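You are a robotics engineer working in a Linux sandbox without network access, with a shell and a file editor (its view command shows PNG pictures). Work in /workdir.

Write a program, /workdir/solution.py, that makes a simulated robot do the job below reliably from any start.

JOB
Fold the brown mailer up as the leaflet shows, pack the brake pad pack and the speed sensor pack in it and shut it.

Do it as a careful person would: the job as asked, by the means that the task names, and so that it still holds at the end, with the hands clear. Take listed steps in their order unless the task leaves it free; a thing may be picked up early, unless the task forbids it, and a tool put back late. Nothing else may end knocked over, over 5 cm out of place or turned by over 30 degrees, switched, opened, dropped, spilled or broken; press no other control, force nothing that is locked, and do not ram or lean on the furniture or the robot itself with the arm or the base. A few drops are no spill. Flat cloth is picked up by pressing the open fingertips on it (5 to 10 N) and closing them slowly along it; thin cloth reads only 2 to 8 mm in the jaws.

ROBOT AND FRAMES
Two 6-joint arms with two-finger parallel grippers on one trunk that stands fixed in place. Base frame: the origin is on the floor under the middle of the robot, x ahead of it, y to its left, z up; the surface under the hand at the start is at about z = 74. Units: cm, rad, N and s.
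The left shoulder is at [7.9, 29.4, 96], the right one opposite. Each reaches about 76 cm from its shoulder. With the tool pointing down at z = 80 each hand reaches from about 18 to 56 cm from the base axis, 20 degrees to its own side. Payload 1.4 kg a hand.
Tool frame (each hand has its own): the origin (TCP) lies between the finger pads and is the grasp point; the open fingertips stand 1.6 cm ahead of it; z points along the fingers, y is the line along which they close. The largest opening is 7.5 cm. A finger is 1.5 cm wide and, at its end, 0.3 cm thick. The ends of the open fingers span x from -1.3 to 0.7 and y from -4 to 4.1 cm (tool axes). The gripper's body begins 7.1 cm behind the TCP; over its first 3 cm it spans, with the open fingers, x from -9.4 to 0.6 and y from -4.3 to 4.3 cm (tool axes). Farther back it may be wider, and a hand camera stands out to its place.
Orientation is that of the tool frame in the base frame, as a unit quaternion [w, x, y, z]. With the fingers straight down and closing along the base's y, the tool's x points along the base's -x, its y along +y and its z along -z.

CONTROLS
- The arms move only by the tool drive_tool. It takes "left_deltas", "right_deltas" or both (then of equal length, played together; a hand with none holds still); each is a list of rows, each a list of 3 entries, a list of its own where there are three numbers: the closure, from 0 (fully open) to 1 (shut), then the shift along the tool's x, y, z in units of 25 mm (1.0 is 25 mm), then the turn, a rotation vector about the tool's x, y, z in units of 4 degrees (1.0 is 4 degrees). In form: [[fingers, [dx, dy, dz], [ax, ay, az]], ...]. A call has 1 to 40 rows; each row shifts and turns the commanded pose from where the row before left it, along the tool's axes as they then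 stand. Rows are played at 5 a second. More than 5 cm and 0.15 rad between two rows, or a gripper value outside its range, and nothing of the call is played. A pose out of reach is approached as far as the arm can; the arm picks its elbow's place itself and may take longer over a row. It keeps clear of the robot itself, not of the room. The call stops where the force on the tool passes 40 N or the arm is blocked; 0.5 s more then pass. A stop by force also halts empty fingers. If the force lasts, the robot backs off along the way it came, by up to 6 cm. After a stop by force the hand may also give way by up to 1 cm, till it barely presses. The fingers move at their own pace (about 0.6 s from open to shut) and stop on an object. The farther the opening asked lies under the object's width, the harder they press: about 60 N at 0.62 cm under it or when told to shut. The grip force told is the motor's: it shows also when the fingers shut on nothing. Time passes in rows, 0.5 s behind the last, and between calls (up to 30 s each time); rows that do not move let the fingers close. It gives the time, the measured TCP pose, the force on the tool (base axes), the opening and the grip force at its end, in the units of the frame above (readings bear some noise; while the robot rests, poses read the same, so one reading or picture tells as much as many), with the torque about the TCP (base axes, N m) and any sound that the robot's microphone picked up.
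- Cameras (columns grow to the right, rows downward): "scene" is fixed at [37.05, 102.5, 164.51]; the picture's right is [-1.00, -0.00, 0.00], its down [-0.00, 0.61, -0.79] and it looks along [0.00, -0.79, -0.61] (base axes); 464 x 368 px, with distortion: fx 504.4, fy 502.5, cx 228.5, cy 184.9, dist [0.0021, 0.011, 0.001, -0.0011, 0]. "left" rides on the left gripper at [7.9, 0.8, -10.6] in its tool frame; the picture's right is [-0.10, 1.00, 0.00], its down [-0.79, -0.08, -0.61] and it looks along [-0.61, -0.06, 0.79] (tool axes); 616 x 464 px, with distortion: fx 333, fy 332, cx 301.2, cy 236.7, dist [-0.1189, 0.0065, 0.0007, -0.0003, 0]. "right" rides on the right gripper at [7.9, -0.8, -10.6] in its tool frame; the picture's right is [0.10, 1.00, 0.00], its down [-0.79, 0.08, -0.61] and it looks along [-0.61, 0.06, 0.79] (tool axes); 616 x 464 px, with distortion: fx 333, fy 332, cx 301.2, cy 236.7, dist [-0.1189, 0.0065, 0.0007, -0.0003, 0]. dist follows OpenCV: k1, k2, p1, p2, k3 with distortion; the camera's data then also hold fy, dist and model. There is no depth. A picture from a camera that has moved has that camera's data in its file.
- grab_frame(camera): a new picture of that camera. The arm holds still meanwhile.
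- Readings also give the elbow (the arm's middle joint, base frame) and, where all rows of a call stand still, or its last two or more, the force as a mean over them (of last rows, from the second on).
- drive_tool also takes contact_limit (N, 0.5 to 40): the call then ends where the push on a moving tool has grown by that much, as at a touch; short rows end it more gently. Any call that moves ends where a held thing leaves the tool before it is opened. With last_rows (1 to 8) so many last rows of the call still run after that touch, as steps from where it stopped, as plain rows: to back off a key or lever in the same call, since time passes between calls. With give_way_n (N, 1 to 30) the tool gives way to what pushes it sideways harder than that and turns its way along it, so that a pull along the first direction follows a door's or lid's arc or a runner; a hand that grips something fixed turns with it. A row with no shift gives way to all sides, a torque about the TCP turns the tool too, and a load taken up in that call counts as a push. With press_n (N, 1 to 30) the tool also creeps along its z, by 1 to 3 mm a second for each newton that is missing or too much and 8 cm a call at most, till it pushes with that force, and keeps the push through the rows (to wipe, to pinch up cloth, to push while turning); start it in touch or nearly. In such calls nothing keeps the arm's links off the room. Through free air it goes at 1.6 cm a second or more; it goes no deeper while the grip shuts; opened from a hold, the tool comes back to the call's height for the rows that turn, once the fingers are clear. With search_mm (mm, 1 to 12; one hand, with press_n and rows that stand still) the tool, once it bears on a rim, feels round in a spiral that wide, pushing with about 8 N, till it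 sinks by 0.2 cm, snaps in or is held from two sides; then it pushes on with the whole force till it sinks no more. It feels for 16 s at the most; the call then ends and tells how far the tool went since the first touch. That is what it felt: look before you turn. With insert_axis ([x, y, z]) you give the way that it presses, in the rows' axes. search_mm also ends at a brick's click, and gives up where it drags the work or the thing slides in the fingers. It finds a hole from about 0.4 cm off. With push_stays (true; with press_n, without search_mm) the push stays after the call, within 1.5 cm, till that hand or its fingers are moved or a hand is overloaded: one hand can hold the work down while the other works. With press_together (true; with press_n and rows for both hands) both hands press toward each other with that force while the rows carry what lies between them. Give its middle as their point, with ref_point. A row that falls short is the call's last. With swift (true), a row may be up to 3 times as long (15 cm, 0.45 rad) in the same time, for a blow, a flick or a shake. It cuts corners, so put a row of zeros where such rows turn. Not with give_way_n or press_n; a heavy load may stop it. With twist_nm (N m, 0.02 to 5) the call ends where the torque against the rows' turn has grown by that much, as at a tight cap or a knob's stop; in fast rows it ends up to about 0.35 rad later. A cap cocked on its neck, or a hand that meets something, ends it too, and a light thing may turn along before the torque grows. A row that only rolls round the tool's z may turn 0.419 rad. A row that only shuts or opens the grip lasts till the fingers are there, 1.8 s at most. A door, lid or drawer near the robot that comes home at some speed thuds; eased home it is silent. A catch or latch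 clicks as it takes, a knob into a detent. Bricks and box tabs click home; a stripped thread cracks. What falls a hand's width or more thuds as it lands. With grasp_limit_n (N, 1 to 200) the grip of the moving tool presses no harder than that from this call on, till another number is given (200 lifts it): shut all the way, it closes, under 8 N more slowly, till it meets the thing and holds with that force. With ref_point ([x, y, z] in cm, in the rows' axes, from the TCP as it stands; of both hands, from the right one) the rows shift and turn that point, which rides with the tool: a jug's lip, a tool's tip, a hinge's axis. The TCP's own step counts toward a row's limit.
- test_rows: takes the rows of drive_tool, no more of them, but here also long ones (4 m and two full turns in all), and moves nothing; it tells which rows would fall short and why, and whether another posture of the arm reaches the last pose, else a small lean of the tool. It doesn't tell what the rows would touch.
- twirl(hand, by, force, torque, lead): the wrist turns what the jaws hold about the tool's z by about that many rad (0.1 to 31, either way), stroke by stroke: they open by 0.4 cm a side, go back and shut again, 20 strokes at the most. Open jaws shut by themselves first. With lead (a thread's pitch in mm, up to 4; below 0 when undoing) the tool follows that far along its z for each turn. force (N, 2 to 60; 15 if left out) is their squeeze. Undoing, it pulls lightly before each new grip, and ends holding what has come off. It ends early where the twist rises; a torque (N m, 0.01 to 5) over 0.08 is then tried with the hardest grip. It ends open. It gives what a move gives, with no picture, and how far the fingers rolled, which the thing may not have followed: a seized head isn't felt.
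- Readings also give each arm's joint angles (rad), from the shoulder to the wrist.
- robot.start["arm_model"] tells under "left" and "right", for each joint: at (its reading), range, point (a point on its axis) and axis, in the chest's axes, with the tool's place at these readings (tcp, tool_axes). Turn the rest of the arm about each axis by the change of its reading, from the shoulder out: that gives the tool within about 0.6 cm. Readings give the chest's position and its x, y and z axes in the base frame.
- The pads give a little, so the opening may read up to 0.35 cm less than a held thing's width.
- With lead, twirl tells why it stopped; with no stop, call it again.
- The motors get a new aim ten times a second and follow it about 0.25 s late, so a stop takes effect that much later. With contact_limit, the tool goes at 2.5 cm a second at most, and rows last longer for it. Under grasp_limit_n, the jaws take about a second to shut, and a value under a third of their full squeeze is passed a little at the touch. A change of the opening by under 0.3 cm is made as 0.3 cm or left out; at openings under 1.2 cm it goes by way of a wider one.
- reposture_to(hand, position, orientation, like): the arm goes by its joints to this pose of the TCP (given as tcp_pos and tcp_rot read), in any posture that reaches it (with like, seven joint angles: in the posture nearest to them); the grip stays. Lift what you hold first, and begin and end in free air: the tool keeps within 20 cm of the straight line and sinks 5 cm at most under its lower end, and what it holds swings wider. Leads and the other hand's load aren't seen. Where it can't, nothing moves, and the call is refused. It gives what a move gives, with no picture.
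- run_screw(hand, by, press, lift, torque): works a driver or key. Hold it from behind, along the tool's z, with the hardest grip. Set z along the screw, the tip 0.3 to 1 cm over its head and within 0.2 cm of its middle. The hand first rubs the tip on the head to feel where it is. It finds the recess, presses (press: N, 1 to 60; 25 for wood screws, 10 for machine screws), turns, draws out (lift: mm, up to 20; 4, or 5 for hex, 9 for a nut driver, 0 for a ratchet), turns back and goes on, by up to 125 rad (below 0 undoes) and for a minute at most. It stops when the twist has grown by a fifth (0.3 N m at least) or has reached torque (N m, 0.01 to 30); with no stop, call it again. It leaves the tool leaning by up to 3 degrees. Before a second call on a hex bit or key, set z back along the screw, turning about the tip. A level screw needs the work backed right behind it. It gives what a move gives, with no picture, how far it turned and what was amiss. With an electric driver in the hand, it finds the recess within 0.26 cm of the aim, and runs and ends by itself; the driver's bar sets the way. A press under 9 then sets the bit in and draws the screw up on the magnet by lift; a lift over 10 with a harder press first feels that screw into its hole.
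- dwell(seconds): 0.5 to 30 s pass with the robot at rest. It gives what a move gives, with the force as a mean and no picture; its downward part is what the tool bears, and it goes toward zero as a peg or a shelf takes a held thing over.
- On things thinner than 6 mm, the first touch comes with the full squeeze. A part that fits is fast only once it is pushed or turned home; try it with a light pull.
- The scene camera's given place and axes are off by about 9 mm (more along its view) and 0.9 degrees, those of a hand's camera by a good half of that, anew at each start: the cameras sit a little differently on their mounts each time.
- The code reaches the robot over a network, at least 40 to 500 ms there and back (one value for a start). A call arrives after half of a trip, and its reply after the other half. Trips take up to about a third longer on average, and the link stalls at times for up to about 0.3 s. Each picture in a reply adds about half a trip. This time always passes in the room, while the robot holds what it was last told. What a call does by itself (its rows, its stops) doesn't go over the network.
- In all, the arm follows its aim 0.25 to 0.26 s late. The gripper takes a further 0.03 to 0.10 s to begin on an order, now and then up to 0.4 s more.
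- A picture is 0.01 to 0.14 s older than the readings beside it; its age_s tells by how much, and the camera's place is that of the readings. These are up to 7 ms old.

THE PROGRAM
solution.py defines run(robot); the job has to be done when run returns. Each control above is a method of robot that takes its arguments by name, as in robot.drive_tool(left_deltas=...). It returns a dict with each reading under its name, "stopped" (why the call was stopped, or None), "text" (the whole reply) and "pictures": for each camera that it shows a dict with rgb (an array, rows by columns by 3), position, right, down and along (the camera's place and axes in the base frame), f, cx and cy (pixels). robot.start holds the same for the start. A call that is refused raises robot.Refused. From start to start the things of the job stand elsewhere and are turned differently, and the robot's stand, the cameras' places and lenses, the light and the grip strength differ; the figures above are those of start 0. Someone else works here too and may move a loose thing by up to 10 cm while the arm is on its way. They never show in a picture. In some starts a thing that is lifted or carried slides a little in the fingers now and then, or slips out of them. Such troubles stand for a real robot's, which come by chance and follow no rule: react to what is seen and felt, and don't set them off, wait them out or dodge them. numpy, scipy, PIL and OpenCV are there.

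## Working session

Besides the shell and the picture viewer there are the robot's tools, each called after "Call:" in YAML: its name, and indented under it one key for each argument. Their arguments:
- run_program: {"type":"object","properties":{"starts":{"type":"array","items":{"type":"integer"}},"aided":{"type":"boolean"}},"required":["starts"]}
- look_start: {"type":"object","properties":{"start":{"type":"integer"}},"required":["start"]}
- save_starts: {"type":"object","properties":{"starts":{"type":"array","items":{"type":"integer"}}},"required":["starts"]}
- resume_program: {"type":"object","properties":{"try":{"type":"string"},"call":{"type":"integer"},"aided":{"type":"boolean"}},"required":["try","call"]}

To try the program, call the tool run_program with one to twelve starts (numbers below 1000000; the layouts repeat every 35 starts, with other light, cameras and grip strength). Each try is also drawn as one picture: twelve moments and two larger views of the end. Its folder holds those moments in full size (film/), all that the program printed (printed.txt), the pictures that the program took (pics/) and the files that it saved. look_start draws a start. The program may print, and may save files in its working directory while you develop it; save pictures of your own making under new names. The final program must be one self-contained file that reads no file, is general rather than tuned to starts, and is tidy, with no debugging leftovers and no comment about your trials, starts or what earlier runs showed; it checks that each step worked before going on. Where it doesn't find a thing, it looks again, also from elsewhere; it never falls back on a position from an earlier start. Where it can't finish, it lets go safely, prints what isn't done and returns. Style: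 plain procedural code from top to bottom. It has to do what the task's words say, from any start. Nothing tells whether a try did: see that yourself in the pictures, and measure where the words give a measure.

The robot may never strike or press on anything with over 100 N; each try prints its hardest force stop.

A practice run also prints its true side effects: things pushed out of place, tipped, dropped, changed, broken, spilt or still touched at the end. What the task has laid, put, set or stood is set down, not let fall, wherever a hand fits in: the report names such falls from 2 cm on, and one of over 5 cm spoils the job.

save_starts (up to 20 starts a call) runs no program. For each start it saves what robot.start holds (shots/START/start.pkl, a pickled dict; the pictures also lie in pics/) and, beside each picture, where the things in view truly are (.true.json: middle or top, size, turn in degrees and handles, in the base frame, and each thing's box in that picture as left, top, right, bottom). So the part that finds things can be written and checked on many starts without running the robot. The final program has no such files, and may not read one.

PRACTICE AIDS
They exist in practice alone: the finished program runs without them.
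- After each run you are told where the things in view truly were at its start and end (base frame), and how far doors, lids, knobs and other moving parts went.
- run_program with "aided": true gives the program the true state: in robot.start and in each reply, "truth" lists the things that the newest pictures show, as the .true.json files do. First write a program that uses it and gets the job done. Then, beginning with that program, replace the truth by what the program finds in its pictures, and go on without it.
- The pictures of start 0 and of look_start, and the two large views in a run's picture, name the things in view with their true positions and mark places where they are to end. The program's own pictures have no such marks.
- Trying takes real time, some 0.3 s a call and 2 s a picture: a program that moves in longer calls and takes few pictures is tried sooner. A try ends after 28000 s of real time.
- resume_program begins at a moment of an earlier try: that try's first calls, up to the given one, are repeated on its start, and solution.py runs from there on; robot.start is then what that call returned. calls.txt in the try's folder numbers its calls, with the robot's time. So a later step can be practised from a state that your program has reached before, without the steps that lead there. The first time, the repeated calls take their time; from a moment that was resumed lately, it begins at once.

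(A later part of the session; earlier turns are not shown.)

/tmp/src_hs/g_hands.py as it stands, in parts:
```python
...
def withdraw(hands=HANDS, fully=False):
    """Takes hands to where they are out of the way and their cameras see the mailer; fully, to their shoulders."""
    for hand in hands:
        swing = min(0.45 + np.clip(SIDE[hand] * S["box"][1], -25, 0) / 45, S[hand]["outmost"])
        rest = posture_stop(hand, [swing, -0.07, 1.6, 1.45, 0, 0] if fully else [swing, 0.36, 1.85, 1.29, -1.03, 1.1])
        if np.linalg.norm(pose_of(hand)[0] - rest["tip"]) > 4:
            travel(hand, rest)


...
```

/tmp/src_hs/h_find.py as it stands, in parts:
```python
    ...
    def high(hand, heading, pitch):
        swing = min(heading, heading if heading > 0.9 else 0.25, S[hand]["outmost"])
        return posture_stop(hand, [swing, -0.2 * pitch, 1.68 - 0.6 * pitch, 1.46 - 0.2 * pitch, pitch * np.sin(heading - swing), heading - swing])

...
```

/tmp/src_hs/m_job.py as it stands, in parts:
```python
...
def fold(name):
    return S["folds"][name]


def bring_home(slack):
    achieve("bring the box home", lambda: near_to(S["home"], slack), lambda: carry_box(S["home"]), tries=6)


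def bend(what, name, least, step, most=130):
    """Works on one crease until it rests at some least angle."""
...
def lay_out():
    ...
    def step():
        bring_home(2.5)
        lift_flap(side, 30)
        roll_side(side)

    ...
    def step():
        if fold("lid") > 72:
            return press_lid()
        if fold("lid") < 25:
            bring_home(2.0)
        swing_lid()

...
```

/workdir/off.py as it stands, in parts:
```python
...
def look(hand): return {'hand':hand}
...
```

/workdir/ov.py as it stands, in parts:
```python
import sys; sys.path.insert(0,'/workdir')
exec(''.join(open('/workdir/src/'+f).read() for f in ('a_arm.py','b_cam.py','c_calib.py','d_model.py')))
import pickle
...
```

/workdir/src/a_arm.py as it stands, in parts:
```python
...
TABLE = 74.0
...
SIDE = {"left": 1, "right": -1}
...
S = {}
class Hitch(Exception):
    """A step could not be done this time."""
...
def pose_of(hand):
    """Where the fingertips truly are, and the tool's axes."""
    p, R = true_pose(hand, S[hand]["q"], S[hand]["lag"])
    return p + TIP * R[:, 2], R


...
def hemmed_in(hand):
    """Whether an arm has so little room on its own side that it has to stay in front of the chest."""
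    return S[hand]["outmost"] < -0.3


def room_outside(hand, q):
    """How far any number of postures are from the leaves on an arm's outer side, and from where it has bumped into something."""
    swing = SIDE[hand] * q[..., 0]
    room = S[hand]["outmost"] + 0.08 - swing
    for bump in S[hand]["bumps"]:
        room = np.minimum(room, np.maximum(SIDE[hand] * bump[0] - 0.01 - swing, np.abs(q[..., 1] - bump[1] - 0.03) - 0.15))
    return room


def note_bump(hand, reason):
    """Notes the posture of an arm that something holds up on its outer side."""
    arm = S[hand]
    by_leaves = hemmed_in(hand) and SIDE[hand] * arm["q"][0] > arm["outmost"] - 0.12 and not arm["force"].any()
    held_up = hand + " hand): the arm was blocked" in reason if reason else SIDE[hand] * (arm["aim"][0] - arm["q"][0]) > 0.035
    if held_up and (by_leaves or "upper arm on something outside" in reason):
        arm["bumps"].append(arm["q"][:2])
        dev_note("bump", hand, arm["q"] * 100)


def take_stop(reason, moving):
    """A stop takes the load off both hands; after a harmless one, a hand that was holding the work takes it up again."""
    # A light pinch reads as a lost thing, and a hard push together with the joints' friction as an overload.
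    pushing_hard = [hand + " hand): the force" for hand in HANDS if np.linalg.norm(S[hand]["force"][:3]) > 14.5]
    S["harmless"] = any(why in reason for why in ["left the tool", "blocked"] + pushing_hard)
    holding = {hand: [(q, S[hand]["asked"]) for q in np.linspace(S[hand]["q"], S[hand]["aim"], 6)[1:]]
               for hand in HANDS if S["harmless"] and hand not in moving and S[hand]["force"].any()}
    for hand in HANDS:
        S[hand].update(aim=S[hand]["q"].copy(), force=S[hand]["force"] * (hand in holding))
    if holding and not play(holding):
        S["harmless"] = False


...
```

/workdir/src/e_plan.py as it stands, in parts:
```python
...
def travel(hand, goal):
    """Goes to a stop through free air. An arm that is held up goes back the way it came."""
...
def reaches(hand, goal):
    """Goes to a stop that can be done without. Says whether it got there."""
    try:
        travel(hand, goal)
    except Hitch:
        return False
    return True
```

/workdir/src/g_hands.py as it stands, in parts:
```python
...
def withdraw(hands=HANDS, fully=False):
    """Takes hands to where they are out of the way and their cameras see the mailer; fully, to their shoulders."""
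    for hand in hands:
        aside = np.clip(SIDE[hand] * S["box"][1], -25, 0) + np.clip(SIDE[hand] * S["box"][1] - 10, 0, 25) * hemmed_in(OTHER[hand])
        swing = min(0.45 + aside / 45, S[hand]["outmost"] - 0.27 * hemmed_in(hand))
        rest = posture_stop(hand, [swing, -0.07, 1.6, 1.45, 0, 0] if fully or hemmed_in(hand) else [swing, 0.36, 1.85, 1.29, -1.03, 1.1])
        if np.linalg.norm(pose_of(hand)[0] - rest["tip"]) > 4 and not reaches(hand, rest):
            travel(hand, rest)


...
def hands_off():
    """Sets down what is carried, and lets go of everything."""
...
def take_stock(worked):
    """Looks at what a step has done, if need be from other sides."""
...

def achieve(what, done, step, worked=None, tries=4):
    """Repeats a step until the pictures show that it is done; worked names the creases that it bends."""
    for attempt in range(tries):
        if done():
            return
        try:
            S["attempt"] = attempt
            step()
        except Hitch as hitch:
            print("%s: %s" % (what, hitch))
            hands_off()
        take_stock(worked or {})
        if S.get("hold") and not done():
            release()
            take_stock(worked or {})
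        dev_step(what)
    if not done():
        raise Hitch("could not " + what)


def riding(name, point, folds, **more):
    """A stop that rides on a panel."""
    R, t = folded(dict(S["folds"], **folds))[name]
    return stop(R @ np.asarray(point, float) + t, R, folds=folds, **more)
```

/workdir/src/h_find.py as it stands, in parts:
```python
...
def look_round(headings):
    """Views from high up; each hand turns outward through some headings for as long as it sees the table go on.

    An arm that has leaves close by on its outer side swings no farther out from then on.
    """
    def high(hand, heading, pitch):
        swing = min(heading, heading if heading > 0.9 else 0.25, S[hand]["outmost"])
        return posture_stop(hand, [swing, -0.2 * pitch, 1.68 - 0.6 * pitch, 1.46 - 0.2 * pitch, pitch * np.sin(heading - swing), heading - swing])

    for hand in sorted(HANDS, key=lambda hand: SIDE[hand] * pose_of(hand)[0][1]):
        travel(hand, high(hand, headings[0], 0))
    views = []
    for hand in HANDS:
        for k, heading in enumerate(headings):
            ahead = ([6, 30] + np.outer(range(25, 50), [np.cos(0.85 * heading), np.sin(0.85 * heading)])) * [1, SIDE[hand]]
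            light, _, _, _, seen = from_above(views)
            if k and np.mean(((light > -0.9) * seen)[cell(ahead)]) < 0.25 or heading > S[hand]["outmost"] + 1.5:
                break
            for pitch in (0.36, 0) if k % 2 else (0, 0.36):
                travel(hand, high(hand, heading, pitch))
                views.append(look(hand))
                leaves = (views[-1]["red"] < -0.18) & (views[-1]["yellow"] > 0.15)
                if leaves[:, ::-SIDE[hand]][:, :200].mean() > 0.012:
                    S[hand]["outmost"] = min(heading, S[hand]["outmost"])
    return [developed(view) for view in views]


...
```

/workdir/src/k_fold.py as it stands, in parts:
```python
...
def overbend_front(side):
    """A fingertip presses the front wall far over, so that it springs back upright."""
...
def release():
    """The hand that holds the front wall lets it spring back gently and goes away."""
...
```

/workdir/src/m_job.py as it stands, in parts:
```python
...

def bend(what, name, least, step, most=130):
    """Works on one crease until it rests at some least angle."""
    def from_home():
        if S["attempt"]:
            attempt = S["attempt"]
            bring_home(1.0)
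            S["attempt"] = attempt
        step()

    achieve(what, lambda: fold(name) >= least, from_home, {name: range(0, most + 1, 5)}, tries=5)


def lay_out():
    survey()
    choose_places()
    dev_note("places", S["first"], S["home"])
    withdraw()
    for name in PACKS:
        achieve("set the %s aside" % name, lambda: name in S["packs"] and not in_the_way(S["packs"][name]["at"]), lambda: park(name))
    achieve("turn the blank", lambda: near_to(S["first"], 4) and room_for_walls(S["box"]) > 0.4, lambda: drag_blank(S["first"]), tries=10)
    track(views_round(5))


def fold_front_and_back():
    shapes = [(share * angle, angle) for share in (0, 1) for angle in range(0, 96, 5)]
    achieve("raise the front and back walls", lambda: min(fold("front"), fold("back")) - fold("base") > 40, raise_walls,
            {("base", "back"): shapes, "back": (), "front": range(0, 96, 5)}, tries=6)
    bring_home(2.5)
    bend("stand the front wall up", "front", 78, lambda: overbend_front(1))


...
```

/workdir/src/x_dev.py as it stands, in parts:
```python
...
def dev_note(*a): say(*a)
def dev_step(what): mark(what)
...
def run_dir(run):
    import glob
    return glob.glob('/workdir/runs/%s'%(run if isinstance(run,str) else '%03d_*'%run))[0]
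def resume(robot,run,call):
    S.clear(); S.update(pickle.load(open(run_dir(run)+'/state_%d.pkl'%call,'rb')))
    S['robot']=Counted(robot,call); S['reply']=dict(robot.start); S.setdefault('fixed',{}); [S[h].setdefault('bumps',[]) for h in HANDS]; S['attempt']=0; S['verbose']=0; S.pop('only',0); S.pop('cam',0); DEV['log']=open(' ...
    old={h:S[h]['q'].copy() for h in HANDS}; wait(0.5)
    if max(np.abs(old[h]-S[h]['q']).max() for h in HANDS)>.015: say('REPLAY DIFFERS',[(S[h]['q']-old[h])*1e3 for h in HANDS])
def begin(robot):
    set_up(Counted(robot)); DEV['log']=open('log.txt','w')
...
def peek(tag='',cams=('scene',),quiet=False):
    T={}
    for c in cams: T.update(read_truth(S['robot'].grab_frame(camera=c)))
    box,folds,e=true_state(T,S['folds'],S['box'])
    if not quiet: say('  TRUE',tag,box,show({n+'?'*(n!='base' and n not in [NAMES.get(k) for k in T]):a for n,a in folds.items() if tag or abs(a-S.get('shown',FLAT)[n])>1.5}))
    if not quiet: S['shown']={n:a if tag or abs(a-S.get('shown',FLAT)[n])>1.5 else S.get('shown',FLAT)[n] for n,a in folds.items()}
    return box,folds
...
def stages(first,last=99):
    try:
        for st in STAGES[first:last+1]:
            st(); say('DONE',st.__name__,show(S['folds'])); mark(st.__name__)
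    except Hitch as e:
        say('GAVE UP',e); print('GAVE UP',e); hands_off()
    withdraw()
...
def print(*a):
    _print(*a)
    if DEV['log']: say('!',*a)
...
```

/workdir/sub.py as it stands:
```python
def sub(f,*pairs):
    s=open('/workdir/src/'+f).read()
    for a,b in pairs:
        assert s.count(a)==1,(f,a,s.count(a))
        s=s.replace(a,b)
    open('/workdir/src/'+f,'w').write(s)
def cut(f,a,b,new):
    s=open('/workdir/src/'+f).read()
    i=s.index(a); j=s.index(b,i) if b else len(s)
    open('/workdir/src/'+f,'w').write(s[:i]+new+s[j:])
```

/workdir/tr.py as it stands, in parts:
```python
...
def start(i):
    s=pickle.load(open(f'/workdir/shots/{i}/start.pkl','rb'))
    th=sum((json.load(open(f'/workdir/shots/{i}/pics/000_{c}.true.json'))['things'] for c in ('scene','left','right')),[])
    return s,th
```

```bash
cd /workdir && python3 - <<'EOF'
exec(open('/workdir/sub.py').read())
cut('a_arm.py','def note_bump(','def take_stop(','''def note_bump(hand, reason):
    """Notes the posture of an arm that something holds up on its outer side."""
    arm, side = S[hand], SIDE[hand]
    swing, lead = side * arm["q"][0], side * (arm["aim"][0] - arm["q"][0])
    held_up = hand + " hand): the arm was blocked" in reason if reason else lead > 0.035
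    if hand + " hand)" in reason and swing > 0 and pose_of(hand)[0][2] > TABLE + 15:
        arm["bumps"].append(arm["q"][:2] - [0.3 * side * (lead < 0), 0])
        dev_note("knock", hand, arm["q"] * 100)
    elif held_up and ("upper arm on something outside" in reason or hemmed_in(hand) and swing > arm["outmost"] - 0.12 and not arm["force"].any()):
        arm["bumps"].append(arm["q"][:2])
        dev_note("bump", hand, arm["q"] * 100)


''')
sub('e_plan.py',('''    except Hitch:
        return False
    return True
''','''    except Hitch:
        return False
    return True


def get_to(hand, goal):
    """Goes to a stop, if need be by other routes."""
    if not any(reaches(hand, goal) for _ in range(4)):
        travel(hand, goal)
'''))
sub('g_hands.py',('''        swing = min(0.45 + aside / 45, S[hand]["outmost"] - 0.27 * hemmed_in(hand))
''','''        swing = min([0.45 + aside / 45, S[hand]["outmost"] - 0.27 * hemmed_in(hand)] + [SIDE[hand] * bump[0] - 0.05 for bump in S[hand]["bumps"]])
'''),
('''        if np.linalg.norm(pose_of(hand)[0] - rest["tip"]) > 4 and not reaches(hand, rest):
            travel(hand, rest)
''','''        if np.linalg.norm(pose_of(hand)[0] - rest["tip"]) > 4:
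            get_to(hand, rest)
'''))
cut('g_hands.py','def achieve(','def riding(','''def achieve(what, done, step, worked=None, tries=4):
    """Repeats a step until the pictures show that it is done; worked names the creases that it bends."""
    outer, S["attempt"] = S["attempt"], 0
    while not done():
        attempt = S["attempt"]
        if attempt == tries:
            raise Hitch("could not " + what)
        try:
            step()
        except Hitch as hitch:
            print("%s: %s" % (what, hitch))
            hands_off()
        S["attempt"] = attempt + 1
        take_stock(worked or {})
        if S.get("hold") and not done():
            release()
            take_stock(worked or {})
        dev_step(what)
    S["attempt"] = outer


''')
cut('m_job.py','def bend(','def lay_out(','''def bend(what, name, least, step, most=130, ease=0):
    """Works on one crease until it rests at some least angle, which is eased with each attempt."""
    def from_home():
        if S["attempt"]:
            bring_home(1.0)
        step()

    achieve(what, lambda: fold(name) >= least - ease * S["attempt"], from_home, {name: range(0, most + 1, 5)}, tries=5)


''')
sub('m_job.py',('''    bend("stand the front wall up", "front", 78, lambda: overbend_front(1))''','''    bend("stand the front wall up", "front", 86, lambda: overbend_front(1), ease=2)'''))
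sub('h_find.py',('''        travel(hand, high(hand, headings[0], 0))
''','''        get_to(hand, high(hand, headings[0], 0))
'''),
('''                travel(hand, high(hand, heading, pitch))
                views.append(look(hand))
''','''                reaches(hand, high(hand, heading, pitch))
                views.append(look(hand))
'''),
('''        swing = min(heading, heading if heading > 0.9 else 0.25, S[hand]["outmost"])
''','''        swing = min(heading, heading if heading > 0.9 else 0.25, widest_swing(hand))
'''))
sub('g_hands.py',('''        swing = min([0.45 + aside / 45, S[hand]["outmost"] - 0.27 * hemmed_in(hand)] + [SIDE[hand] * bump[0] - 0.05 for bump in S[hand]["bumps"]])
''','''        swing = min(0.45 + aside / 45, S[hand]["outmost"] - 0.27 * hemmed_in(hand), widest_swing(hand))
'''))
sub('a_arm.py',('''def room_outside(''','''def widest_swing(hand):
    return min([S[hand]["outmost"]] + [SIDE[hand] * bump[0] - 0.05 for bump in S[hand]["bumps"]])


def room_outside('''))
EOF
cat > exp.py <<'EOF'
CASES=[('153_start44',211,1)]
def run(robot):
    if robot.start['t']<1:
        begin(robot); stages(0,0); peek('end',('left','right')); return
    def t_of(r,c): return float([l for l in open(run_dir(r)+'/calls.txt') if l.split()[0]==str(c)][0].split()[1])
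    r,c,st=min(CASES,key=lambda k:abs(t_of(*k[:2])-robot.start['t']))
    resume(robot,r,c)
    stages(st,3); peek('end',('left','right'))
EOF
sh mk.sh exp.py; grep -n "attempt" src/*.py | grep -v "e_plan.py:2[0-9][0-9]"
```

```text
src/a_arm.py:165:    S.update(robot=robot, box=np.array([200.0, 0, 0]), home=np.array([43.0, 0, -90]), folds=dict(FLAT), packs={}, clicks=0, fixed={}, attempt=0,
src/e_plan.py:90:    costs = costs + 0.25 * (S["attempt"] > 0) * np.random.default_rng(S["attempt"]).random(len(costs))
src/e_plan.py:177:    if not plan or plan["score"] < 0.2 and S["attempt"] < 2:
src/g_hands.py:122:    outer, S["attempt"] = S["attempt"], 0
src/g_hands.py:124:        attempt = S["attempt"]
src/g_hands.py:125:        if attempt == tries:
src/g_hands.py:132:        S["attempt"] = attempt + 1
src/g_hands.py:138:    S["attempt"] = outer
src/i_packs.py:157:    way = sliding_way(name, np.array([0, 0.6 - y, 0]), (0, -1, 1)[S["attempt"] % 3])
src/l_lid.py:36:    stiff = max(1 - now / 80, 0) * (1, 0.75, 1.2)[S["attempt"] % 3]
src/m_job.py:14:    """Works on one crease until it rests at some least angle, which is eased with each attempt."""
src/m_job.py:16:        if S["attempt"]:
src/m_job.py:20:    achieve(what, lambda: fold(name) >= least - ease * S["attempt"], from_home, {name: range(0, most + 1, 5)}, tries=5)
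src/x_dev.py:64:    S['robot']=Counted(robot,call); S['reply']=dict(robot.start); S.setdefault('fixed',{}); [S[h].setdefault('bumps',[]) for h in HANDS]; S['attempt']=0; S['verbose']=0; S.pop('only',0); S.pop('cam',0); DEV['log']=open('log.txt','w')
```

Call:
run_program:
  starts: [43]
  aided: true

```text
start 43: the program ran to its end; ended at 238 s after 120 calls; force stops 1, the hardest at 40 N; side effects: none; picture: runs/157_start43/film.png
truly, at the start (base frame, cm): brown mailer middle [48.6, 2.2, 74.1], turned -58.0 degrees; brake pad pack middle [48.8, 26.4, 74.8], turned 90.0 degrees; brown mailer inside top [49.0, 2.4, 74.3], turned -58.0 degrees; speed sensor pack middle [52.7, -37.0, 74.8], turned -38.0 degrees; folded riding shorts middle [53.8, 74.0, 76.4], turned -89.0 degrees; folded riding shorts middle [53.1, 74.3, 74.8], turned -91.0 degrees; brown mailer left inner wall middle [38.8, 18.1, 74.1], turned to 0.0 degrees (shut 90.0, open 0.0); brown mailer left wall top middle [40.5, 15.4, 74.1], turned to 0.0 degrees (shut 90.0, open 0.0)
truly, at the end (base frame, cm): brown mailer middle [49.9, -5.7, 74.2], turned 25.0 degrees; brake pad pack middle [42.0, 38.9, 74.8], turned 13.0 degrees; brown mailer inside top [49.7, -5.4, 74.3], turned 25.0 degrees; speed sensor pack middle [52.7, -37.0, 74.8], turned -38.0 degrees; brown mailer left inner wall middle [32.9, -13.6, 74.2], turned to -0.0 degrees (shut 90.0, open 0.0); brown mailer left wall top middle [35.8, -12.2, 74.2], turned to -0.0 degrees (shut 90.0, open 0.0); brown mailer left outer wall middle [38.8, -10.9, 74.2], turned to 0.0 degrees (shut 90.0, open 0.0); brown mailer tuck flap middle [39.4, 16.9, 74.2], turned to 0.3 degrees (shut 90.0, open 0.0);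 brown mailer left front ear middle [43.0, -18.2, 74.2], turned to 0.1 degrees (shut 90.0, open 0.0); brown mailer left back ear middle [35.9, -2.9, 74.2], turned to 0.1 degrees (shut 90.0, open 0.0); brown mailer lid middle [42.8, 9.7, 74.1], turned to 0.0 degrees (shut 90.0, open 0.0); brown mailer right lid wing middle [52.1, 14.1, 74.2], turned to 0.0 degrees (shut 90.0, open 0.0); brown mailer left lid wing middle [33.4, 5.4, 74.2], turned to 0.1 degrees (shut 90.0, open 0.0); brown mailer front wall middle [53.5, -13.5, 74.2], turned to 0.0 degrees (shut 90.0, open 0.0); brown mailer back wall middle [46.3, 2.0, 74.2], turned to -0.0 degrees (shut 90.0, open 0.0); brown mailer right back ear middle [56.8, 6.7, 74.2], turned to 0.3 degrees (shut 90.0, open 0.0)
truly, parts that move: brown mailer left inner wall turns from 90 (shut) to 0 (open) degrees: 0 at the start, 0 to 0 on the way, -0 at the end; brown mailer left wall top turns from 90 (shut) to 0 (open) degrees: 0 at the start, 0 to 0 on the way, -0 at the end; brown mailer left front ear turns from 90 (shut) to 0 (open) degrees: -0 at the start, -0 to 0.1 on the way, 0.1 at the end; brown mailer left outer wall turns from 90 (shut) to 0 (open) degrees: -0 at the start, -0 to -0 on the way, 0 at the end; brown mailer front wall turns from 90 (shut) to 0 (open) degrees: 0 at the start, 0 to 0 on the way, 0 at the end; brown mailer left back ear turns from 90 (shut) to 0 (open) degrees: 0 at the start, 0 to 0.1 on the way, 0.1 at the end; brown mailer back wall turns from 90 (shut) to 0 (open) degrees: -0 at the start, -0 to -0 on the way, -0 at the end; brown mailer right front ear turns from 90 (shut) to 0 (open) degrees: -0 at the start, -0 to 0.1 on the way, 0.1 at the end
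```

Call:
resume_program:
  try: "153_start44"
  call: 211
  aided: true

```text
start 44: the program ran to its end; ended at 948 s after 270 calls; force stops 1, the hardest at 40 N; side effects: none; picture: runs/158_start44/film.png
truly, at the start (base frame, cm): brown mailer middle [40.2, 9.8, 74.1], turned 155.0 degrees; brake pad pack middle [37.3, 33.0, 74.8], turned 123.0 degrees; brown mailer inside top [40.0, 9.4, 74.3], turned 155.0 degrees; speed sensor pack middle [52.8, -28.7, 74.8], turned 91.0 degrees; brown mailer right front ear middle [33.4, 22.3, 74.1], turned to -0.0 degrees (shut 90.0, open 0.0); brown mailer right outer wall middle [29.1, 15.0, 74.1], turned to -0.0 degrees (shut 90.0, open 0.0); brown mailer front wall middle [43.8, 17.5, 74.1], turned to 0.0 degrees (shut 90.0, open 0.0); brown mailer right wall top middle [26.2, 16.4, 74.1], turned to 0.0 degrees (shut 90.0, open 0.0); brown mailer right inner wall middle [23.3, 17.7, 74.1], turned to 0.0 degrees (shut 90.0, open 0.0); brown mailer right back ear middle [26.2, 7.1, 74.1], turned to 0.0 degrees (shut 90.0, open 0.0); brown mailer back wall middle [36.6, 2.0, 74.1], turned to -0.0 degrees (shut 90.0, open 0.0); brown mailer left front ear middle [54.2, 12.6, 74.1], turned to -0.0 degrees (shut 90.0, open 0.0); brown mailer left outer wall middle [51.3, 4.6, 74.1], turned to -0.0 degrees (shut 90.0, open 0.0); brown mailer right lid wing middle [23.6, -1.2, 74.1], turned to 0.0 degrees (shut 90.0, open 0.0); brown mailer lid middle [33.0, -5.5, 74.1], turned to -0.0 degrees (shut 90.0, open 0.0); brown mailer left back ear middle [47.0, -2.7, 74.1], turned to 0.0 degrees (shut 90.0, open 0.0)
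truly, at the end (base frame, cm): brown mailer middle [40.0, -0.3, 74.1], turned -92.0 degrees; brake pad pack middle [39.7, 41.5, 74.8], turned -159.0 degrees; brown mailer inside top [40.4, -0.3, 74.3], turned -92.0 degrees; speed sensor pack middle [40.0, -41.9, 74.8], turned -20.0 degrees; brown mailer right lid wing middle [45.5, -10.8, 85.5], turned to 0.4 degrees (shut 90.0, open 0.0); brown mailer left lid wing middle [46.1, 9.9, 85.5], turned to 0.3 degrees (shut 90.0, open 0.0); brown mailer right wall top middle [39.8, -9.3, 80.0], turned to 81.2 degrees (shut 90.0, open 0.0); brown mailer left wall top middle [40.3, 8.7, 80.0], turned to 84.4 degrees (shut 90.0, open 0.0); brown mailer tuck flap middle [45.9, -0.4, 93.5], turned to -0.0 degrees (shut 90.0, open 0.0); brown mailer right outer wall middle [39.8, -9.6, 77.1], turned to 89.6 degrees (shut 90.0, open 0.0); brown mailer left outer wall middle [40.3, 9.1, 77.1], turned to 89.5 degrees (shut 90.0, open 0.0); brown mailer right inner wall middle [39.8, -8.9, 77.2], turned to 98.0 degrees (shut 90.0, open 0.0); brown mailer right back ear middle [43.0, -9.4, 76.9], turned to 89.5 degrees (shut 90.0, open 0.0); brown mailer left front ear middle [37.1, 8.8, 77.0], turned to 89.5 degrees (shut 90.0, open 0.0); brown mailer right front ear middle [36.6, -9.2, 77.0], turned to 89.5 degrees (shut 90.0, open 0.0); brown mailer left inner wall middle [40.3, 8.4, 77.2], turned to 94.8 degrees (shut 90.0, open 0.0)
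truly, parts that move: brown mailer right front ear turns from 90 (shut) to 0 (open) degrees: -0 at the start, -21.9 to 168.2 on the way, 89.5 at the end; brown mailer right outer wall turns from 90 (shut) to 0 (open) degrees: -0 at the start, -2.4 to 90.5 on the way, 89.6 at the end; brown mailer front wall turns from 90 (shut) to 0 (open) degrees: 0 at the start, -9.6 to 146 on the way, 89 at the end; brown mailer right wall top turns from 90 (shut) to 0 (open) degrees: 0 at the start, -1.8 to 99.4 on the way, 81.2 at the end; brown mailer right inner wall turns from 90 (shut) to 0 (open) degrees: 0 at the start, -0.6 to 108.3 on the way, 98 at the end; brown mailer right back ear turns from 90 (shut) to 0 (open) degrees: 0 at the start, 0 to 155.3 on the way, 89.5 at the end; brown mailer back wall turns from 90 (shut) to 0 (open) degrees: -0 at the start, -0 to 132.9 on the way, 89.3 at the end; brown mailer left front ear turns from 90 (shut) to 0 (open) degrees: -0 at the start, -21.9 to 168.7 on the way, 89.5 at the end
lock a side wall: the right hand was held up
```

```bash
cd /workdir && ls && wc -l src/*.py && cat mk.sh && cat final.py && cat st.sh
```

```text
cal0.pkl
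cal10.pkl
cal_off.py
err0.pkl
err0.py
err1.py
exp.py
exp_a.py
exp_full.py
exp_lift.py
exp_palm.py
final.py
fit0.py
hs.py
hs2.py
kin.py
kp.py
last.sh
lg.sh
lib0.py
maps
mapv.py
mk.sh
mos.py
ob.py
off.py
old
ov.py
ov2.py
pics
pr.sh
runs
shots
sm.py
solution.py
src
st.sh
start0
sub.py
t.py
t2.py
t3.py
t4.py
t5.py
t6.py
t7.py
tips0.py
tips1.py
top.py
tr.py
trc.py
v
   352 src/a_arm.py
   140 src/d_model.py
   265 src/e_plan.py
   365 src/f_cam.py
   144 src/g_hands.py
   151 src/h_find.py
   177 src/i_packs.py
   119 src/j_place.py
   306 src/k_fold.py
   143 src/l_lid.py
   114 src/m_job.py
   131 src/x_dev.py
  2407 total
cd /workdir; cat src/[a-w]_*.py src/x_dev.py ${1:-exp.py} > solution.py
import glob,re,subprocess
s=''.join(open(f).read() for f in sorted(glob.glob('/workdir/src/[a-w]_*.py')))
s=s.replace(" or S.get('verbose',0)>1","")
s=re.sub(r'(?m)^ *dev_\w+\(.*\)\n','',s)
s=re.sub(r'\n{4,}','\n\n\n',s)
assert 'dev_' not in s and 'verbose' not in s
compile(s,'solution.py','exec')
open('/workdir/solution.py','w').write(s)
open('/workdir/old/final_last.py','w').write(s)
print(len(s.split('\n')),'lines')
# usage: st.sh RUNGLOB : notable lines
for d in runs/$1; do echo "== $d"; grep -E "STOP|  at |travel|miss [lr]|LOST|!|^t[0-9]+ home|bump|gapes|GAVE" $d/log.txt | grep -v "left the tool" | grep -v "more room" | cut -c1-${2:-150} | head -${3:-40}; done
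```

```bash
cd /workdir && mkdir -p old/src_158 && cp src/*.py old/src_158/ && sh st.sh "158_*" && sh st.sh "157_*"
```

```text
== runs/158_start44
t774 ! lock a side wall: the right hand was held up
== runs/157_start43
t5 STOP row 6 (right hand): the force on the tool passed its limit at 40 N (the reading 
t5   at right [ 36.8 -43.1  92.6] [-163.2  -43.1   18.6] q [-0.3  0.4  1.5  1.2  0.   0.6] F [-1.8  1.3 -0.4] want [0. 0. 0.] adings are from after th
t9 STOP row 7 (right hand): the arm was blocked (forearm on something outside) 
t9   at right [ 26.4 -52.4  97.3] [-173.6  -52.4   23.3] q [-0.7  0.4  1.4  1.5 -0.1  0.6] F [ 3.   3.6 -2.9] want [0. 0. 0.] e commanded pose is now 
t12 STOP row 6 (right hand): the arm was blocked (forearm on something outside) 
t12   at right [ 28.4 -51.7  96.6] [-171.6  -51.7   22.6] q [-0.7  0.3  1.5  1.4 -0.   0.5] F [-1.1 -5.7 -7.3] want [0. 0. 0.] e commanded pose is now
t14 travel right 399 -0.10
t20 STOP  ["as the arm can: row 17 (row 17: the arm can't take that pose from this posture; short by 0.7 cm and 0.052 rad)"]
t20   at right [ 21.  -24.5 117.7] [-179.   -24.5   43.7] q [ 0.2 -1.   1.8  1.2  0.3  0.9] F [-0.4  0.4  1.8] want [0. 0. 0.] 
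t24 travel right 399 -2.95
t31 miss r 2.28 [  -7.   21. -107.   74.   28.  -38.] [ 46.  -1. 102.  80.  -1.   2.]
```

```bash
cd /workdir && sh mk.sh exp_full.py && cat exp_full.py && python3 -c "compile(open('solution.py').read(),'s','exec')"
```

```text
def run(robot):
    begin(robot); stages(0); wait(10); peek('end',('left','right'))
```

Call:
run_program:
  starts: [43,47,49,50,51,52,53,54,55,56,57,58]
  aided: true

```text
start 43: the program crashed; ended at 52 s after 22 calls; force stops 3, the hardest at 60 N; side effects: palm was pushed out of place; palm is still touched; picture: runs/159_start43/film.png
truly, at the start (base frame, cm): brown mailer middle [48.6, 2.2, 74.1], turned -58.0 degrees; brake pad pack middle [48.8, 26.4, 74.8], turned 90.0 degrees; brown mailer inside top [49.0, 2.4, 74.3], turned -58.0 degrees; speed sensor pack middle [52.7, -37.0, 74.8], turned -38.0 degrees; folded riding shorts middle [53.8, 74.0, 76.4], turned -89.0 degrees; folded riding shorts middle [53.1, 74.3, 74.8], turned -91.0 degrees; brown mailer left inner wall middle [38.8, 18.1, 74.1], turned to 0.0 degrees (shut 90.0, open 0.0); brown mailer left wall top middle [40.5, 15.4, 74.1], turned to 0.0 degrees (shut 90.0, open 0.0)
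truly, at the end (base frame, cm): brown mailer middle [48.6, 2.2, 74.1], turned -58.0 degrees; brake pad pack middle [48.8, 26.4, 74.8], turned 90.0 degrees; brown mailer inside top [49.0, 2.4, 74.3], turned -58.0 degrees; speed sensor pack middle [52.7, -37.0, 74.8], turned -38.0 degrees; brown mailer left inner wall middle [38.8, 18.1, 74.1], turned to 0.0 degrees (shut 90.0, open 0.0); brown mailer left wall top middle [40.5, 15.4, 74.1], turned to 0.0 degrees (shut 90.0, open 0.0); brown mailer left outer wall middle [42.2, 12.6, 74.1], turned to -0.0 degrees (shut 90.0, open 0.0); brown mailer left back ear middle [49.7, 16.4, 74.1], turned to 0.0 degrees (shut 90.0, open 0.0); brown mailer left front ear middle [35.4, 7.5, 74.1], turned to -0.0 degrees (shut 90.0, open 0.0); brown mailer front wall middle [41.4, -2.3, 74.1], turned to 0.0 degrees (shut 90.0, open 0.0); brown mailer right front ear middle [47.5, -12.0, 74.1], turned to -0.0 degrees (shut 90.0, open 0.0); brown mailer left lid wing middle [57.7, 20.0, 74.1], turned to 0.0 degrees (shut 90.0, open 0.0); brown mailer right outer wall middle [55.1, -8.2, 74.1], turned to -0.0 degrees (shut 90.0, open 0.0); brown mailer right wall top middle [56.8, -10.9, 74.1], turned to 0.0 degrees (shut 90.0, open 0.0); brown mailer right inner wall middle [58.5, -13.6, 74.1], turned to 0.0 degrees (shut 90.0, open 0.0); brown mailer back wall middle [55.9, 6.7, 74.1], turned to -0.0 degrees (shut 90.0, open 0.0)
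truly, parts that move: brown mailer left inner wall turns from 90 (shut) to 0 (open) degrees: 0 at the start, 0 to 0 on the way, 0 at the end; brown mailer left wall top turns from 90 (shut) to 0 (open) degrees: 0 at the start, 0 to 0 on the way, 0 at the end; brown mailer left front ear turns from 90 (shut) to 0 (open) degrees: -0 at the start, -0 to -0 on the way, -0 at the end; brown mailer left outer wall turns from 90 (shut) to 0 (open) degrees: -0 at the start, -0 to -0 on the way, -0 at the end; brown mailer front wall turns from 90 (shut) to 0 (open) degrees: 0 at the start, 0 to 0 on the way, 0 at the end; brown mailer left back ear turns from 90 (shut) to 0 (open) degrees: 0 at the start, 0 to 0 on the way, 0 at the end; brown mailer back wall turns from 90 (shut) to 0 (open) degrees: -0 at the start, -0 to -0 on the way, -0 at the end; brown mailer right front ear turns from 90 (shut) to 0 (open) degrees: -0 at the start, -0 to -0 on the way, -0 at the end
GAVE UP the right arm was stopped on its way
Traceback (most recent call last):
  File "solution.py", line 2409, in run
    begin(robot); stages(0); wait(10); peek('end',('left','right'))
                  ~~~~~~^^^
  File "solution.py", line 2402, in stages
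    withdraw()
    ~~~~~~~~^^
  File "solution.py", line 1144, in withdraw
    get_to(hand, rest)
    ~~~~~~^^^^^^^^^^^^
  File "solution.py", line 757, in get_to
    travel(hand, goal)
    ~~~~~~^^^^^^^^^^^^
  File "solution.py", line 736, in travel
    raise Hitch("the %s arm was stopped on its way" % hand)
<run_path>.Hitch: the right arm was stopped on its way

start 47: the program ran to its end; ended at 1342 s after 673 calls; force stops 0; side effects: none; picture: runs/159_start47/film.png
truly, at the start (base frame, cm): brown mailer middle [44.7, -10.4, 74.1], turned 6.0 degrees; brake pad pack middle [41.2, 39.2, 74.8], turned -28.0 degrees; brown mailer inside top [44.7, -10.0, 74.3], turned 6.0 degrees; speed sensor pack middle [44.1, -31.5, 74.8], turned -56.0 degrees; brown mailer left front ear middle [34.2, -20.0, 74.1], turned to -0.0 degrees (shut 90.0, open 0.0); brown mailer tuck flap middle [42.0, 14.4, 74.1], turned to -0.0 degrees (shut 90.0, open 0.0); brown mailer front wall middle [45.6, -18.9, 74.1], turned to 0.0 degrees (shut 90.0, open 0.0); folded riding shorts middle [38.8, 79.0, 76.4], turned -89.0 degrees
truly, at the end (base frame, cm): brown mailer right wall top middle [40.5, -9.4, 80.0], turned to 81.2 degrees (shut 90.0, open 0.0); brown mailer left wall top middle [40.7, 8.6, 80.0], turned to 82.0 degrees (shut 90.0, open 0.0); brown mailer right outer wall middle [40.5, -9.8, 77.1], turned to 89.6 degrees (shut 90.0, open 0.0); brown mailer left outer wall middle [40.7, 8.9, 77.1], turned to 89.6 degrees (shut 90.0, open 0.0); brown mailer right lid wing middle [40.5, -8.5, 77.6], turned to 91.8 degrees (shut 90.0, open 0.0); brown mailer right inner wall middle [40.5, -9.0, 77.2], turned to 98.0 degrees (shut 90.0,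 open 0.0); brown mailer left inner wall middle [40.7, 8.2, 77.2], turned to 97.3 degrees (shut 90.0, open 0.0); brown mailer left lid wing middle [40.7, 7.7, 77.6], turned to 92.4 degrees (shut 90.0, open 0.0); brown mailer lid middle [40.6, -0.4, 79.8], turned to 90.9 degrees (shut 90.0, open 0.0); brown mailer tuck flap middle [35.2, -0.4, 77.0], turned to 88.7 degrees (shut 90.0, open 0.0); brown mailer front wall middle [34.9, -0.4, 77.0], turned to 89.4 degrees (shut 90.0, open 0.0); brown mailer back wall middle [46.2, -0.5, 77.1], turned to 91.0 degrees (shut 90.0, open 0.0)
truly, parts that move: brown mailer left front ear turns from 90 (shut) to 0 (open) degrees: -0 at the start, -26 to 172 on the way, 89.5 at the end; brown mailer tuck flap turns from 90 (shut) to 0 (open) degrees: -0 at the start, -1.2 to 135.3 on the way, 88.7 at the end; brown mailer front wall turns from 90 (shut) to 0 (open) degrees: 0 at the start, -8.7 to 147.4 on the way, 89.4 at the end; brown mailer left lid wing turns from 90 (shut) to 0 (open) degrees: 0 at the start, 0 to 162.6 on the way, 92.4 at the end; brown mailer left back ear turns from 90 (shut) to 0 (open) degrees: 0 at the start, -0.2 to 157.4 on the way, 89.5 at the end; brown mailer lid turns from 90 (shut) to 0 (open) degrees: -0 at the start, -3.1 to 91.5 on the way, 90.9 at the end; brown mailer left inner wall turns from 90 (shut) to 0 (open) degrees: 0 at the start, 0 to 110.9 on the way, 97.3 at the end; brown mailer left wall top turns from 90 (shut) to 0 (open) degrees: 0 at the start, 0 to 99.5 on the way, 82 at the end
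set the speed sensor pack aside: the fingers did not close on the pack

start 49: the program ran to its end; ended at 1611 s after 739 calls; force stops 0; side effects: none; picture: runs/159_start49/film.png
truly, at the start (base frame, cm): brown mailer middle [48.8, 8.5, 74.1], turned -155.0 degrees; brake pad pack middle [40.3, 27.3, 74.8], turned 148.0 degrees; brown mailer inside top [49.0, 8.2, 74.3], turned -155.0 degrees; speed sensor pack middle [44.1, -22.0, 74.8], turned -3.0 degrees; brown mailer front wall middle [45.2, 16.2, 74.1], turned to 0.0 degrees (shut 90.0, open 0.0); brown mailer right front ear middle [34.9, 11.3, 74.1], turned to -0.0 degrees (shut 90.0, open 0.0); brown mailer left front ear middle [55.7, 21.0, 74.1], turned to -0.0 degrees (shut 90.0, open 0.0); brown mailer right outer wall middle [37.7, 3.4, 74.1], turned to -0.0 degrees (shut 90.0, open 0.0); brown mailer right wall top middle [34.8, 2.0, 74.1], turned to 0.0 degrees (shut 90.0, open 0.0); brown mailer right inner wall middle [31.9, 0.6, 74.1], turned to 0.0 degrees (shut 90.0, open 0.0); brown mailer left outer wall middle [59.9, 13.7, 74.1], turned to -0.0 degrees (shut 90.0, open 0.0); brown mailer right back ear middle [42.0, -4.0, 74.1], turned to 0.0 degrees (shut 90.0, open 0.0); brown mailer back wall middle [52.4, 0.8, 74.1], turned to -0.0 degrees (shut 90.0, open 0.0); brown mailer left wall top middle [62.9, 15.1, 74.1], turned to 0.0 degrees (shut 90.0, open 0.0); brown mailer left inner wall middle [65.7, 16.4, 74.1], turned to 0.0 degrees (shut 90.0, open 0.0); brown mailer left back ear middle [62.8, 5.7, 74.1], turned to 0.0 degrees (shut 90.0, open 0.0)
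truly, at the end (base frame, cm): brown mailer left wall top middle [38.9, 9.4, 80.0], turned to 80.9 degrees (shut 90.0, open 0.0); brown mailer left outer wall middle [38.9, 9.7, 77.1], turned to 89.6 degrees (shut 90.0, open 0.0); brown mailer left inner wall middle [38.9, 9.0, 77.2], turned to 98.3 degrees (shut 90.0, open 0.0); brown mailer left lid wing middle [39.0, 8.5, 77.6], turned to 90.9 degrees (shut 90.0, open 0.0); brown mailer right wall top middle [39.6, -8.7, 80.0], turned to 81.7 degrees (shut 90.0, open 0.0); brown mailer right outer wall middle [39.6, -9.0, 77.1], turned to 89.6 degrees (shut 90.0, open 0.0); brown mailer right inner wall middle [39.6, -8.3, 77.2], turned to 97.6 degrees (shut 90.0, open 0.0); brown mailer right lid wing middle [39.6, -7.8, 77.6], turned to 91.3 degrees (shut 90.0, open 0.0); brown mailer lid middle [39.3, 0.4, 79.7], turned to 91.3 degrees (shut 90.0, open 0.0); brown mailer front wall middle [33.6, 0.1, 77.0], turned to 89.4 degrees (shut 90.0, open 0.0); brown mailer back wall middle [44.8, 0.6, 77.1], turned to 91.1 degrees (shut 90.0, open 0.0)
truly, parts that move: brown mailer front wall turns from 90 (shut) to 0 (open) degrees: 0 at the start, -9.6 to 144.7 on the way, 89.4 at the end; brown mailer right front ear turns from 90 (shut) to 0 (open) degrees: -0 at the start, -18.8 to 172 on the way, 89.5 at the end; brown mailer left front ear turns from 90 (shut) to 0 (open) degrees: -0 at the start, -18.8 to 169.1 on the way, 89.5 at the end; brown mailer right outer wall turns from 90 (shut) to 0 (open) degrees: -0 at the start, -1.2 to 90.5 on the way, 89.6 at the end; brown mailer right wall top turns from 90 (shut) to 0 (open) degrees: 0 at the start, -1.2 to 99 on the way, 81.7 at the end; brown mailer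 right inner wall turns from 90 (shut) to 0 (open) degrees: 0 at the start, 0 to 110.8 on the way, 97.6 at the end; brown mailer left outer wall turns from 90 (shut) to 0 (open) degrees: -0 at the start, -1.7 to 90.5 on the way, 89.6 at the end; brown mailer right back ear turns from 90 (shut) to 0 (open) degrees: 0 at the start, -0.3 to 151.2 on the way, 89.5 at the end
lock a side wall: the right hand was held up

start 50: the program ran to its end; ended at 1666 s after 734 calls; force stops 0; side effects: none; picture: runs/159_start50/film.png
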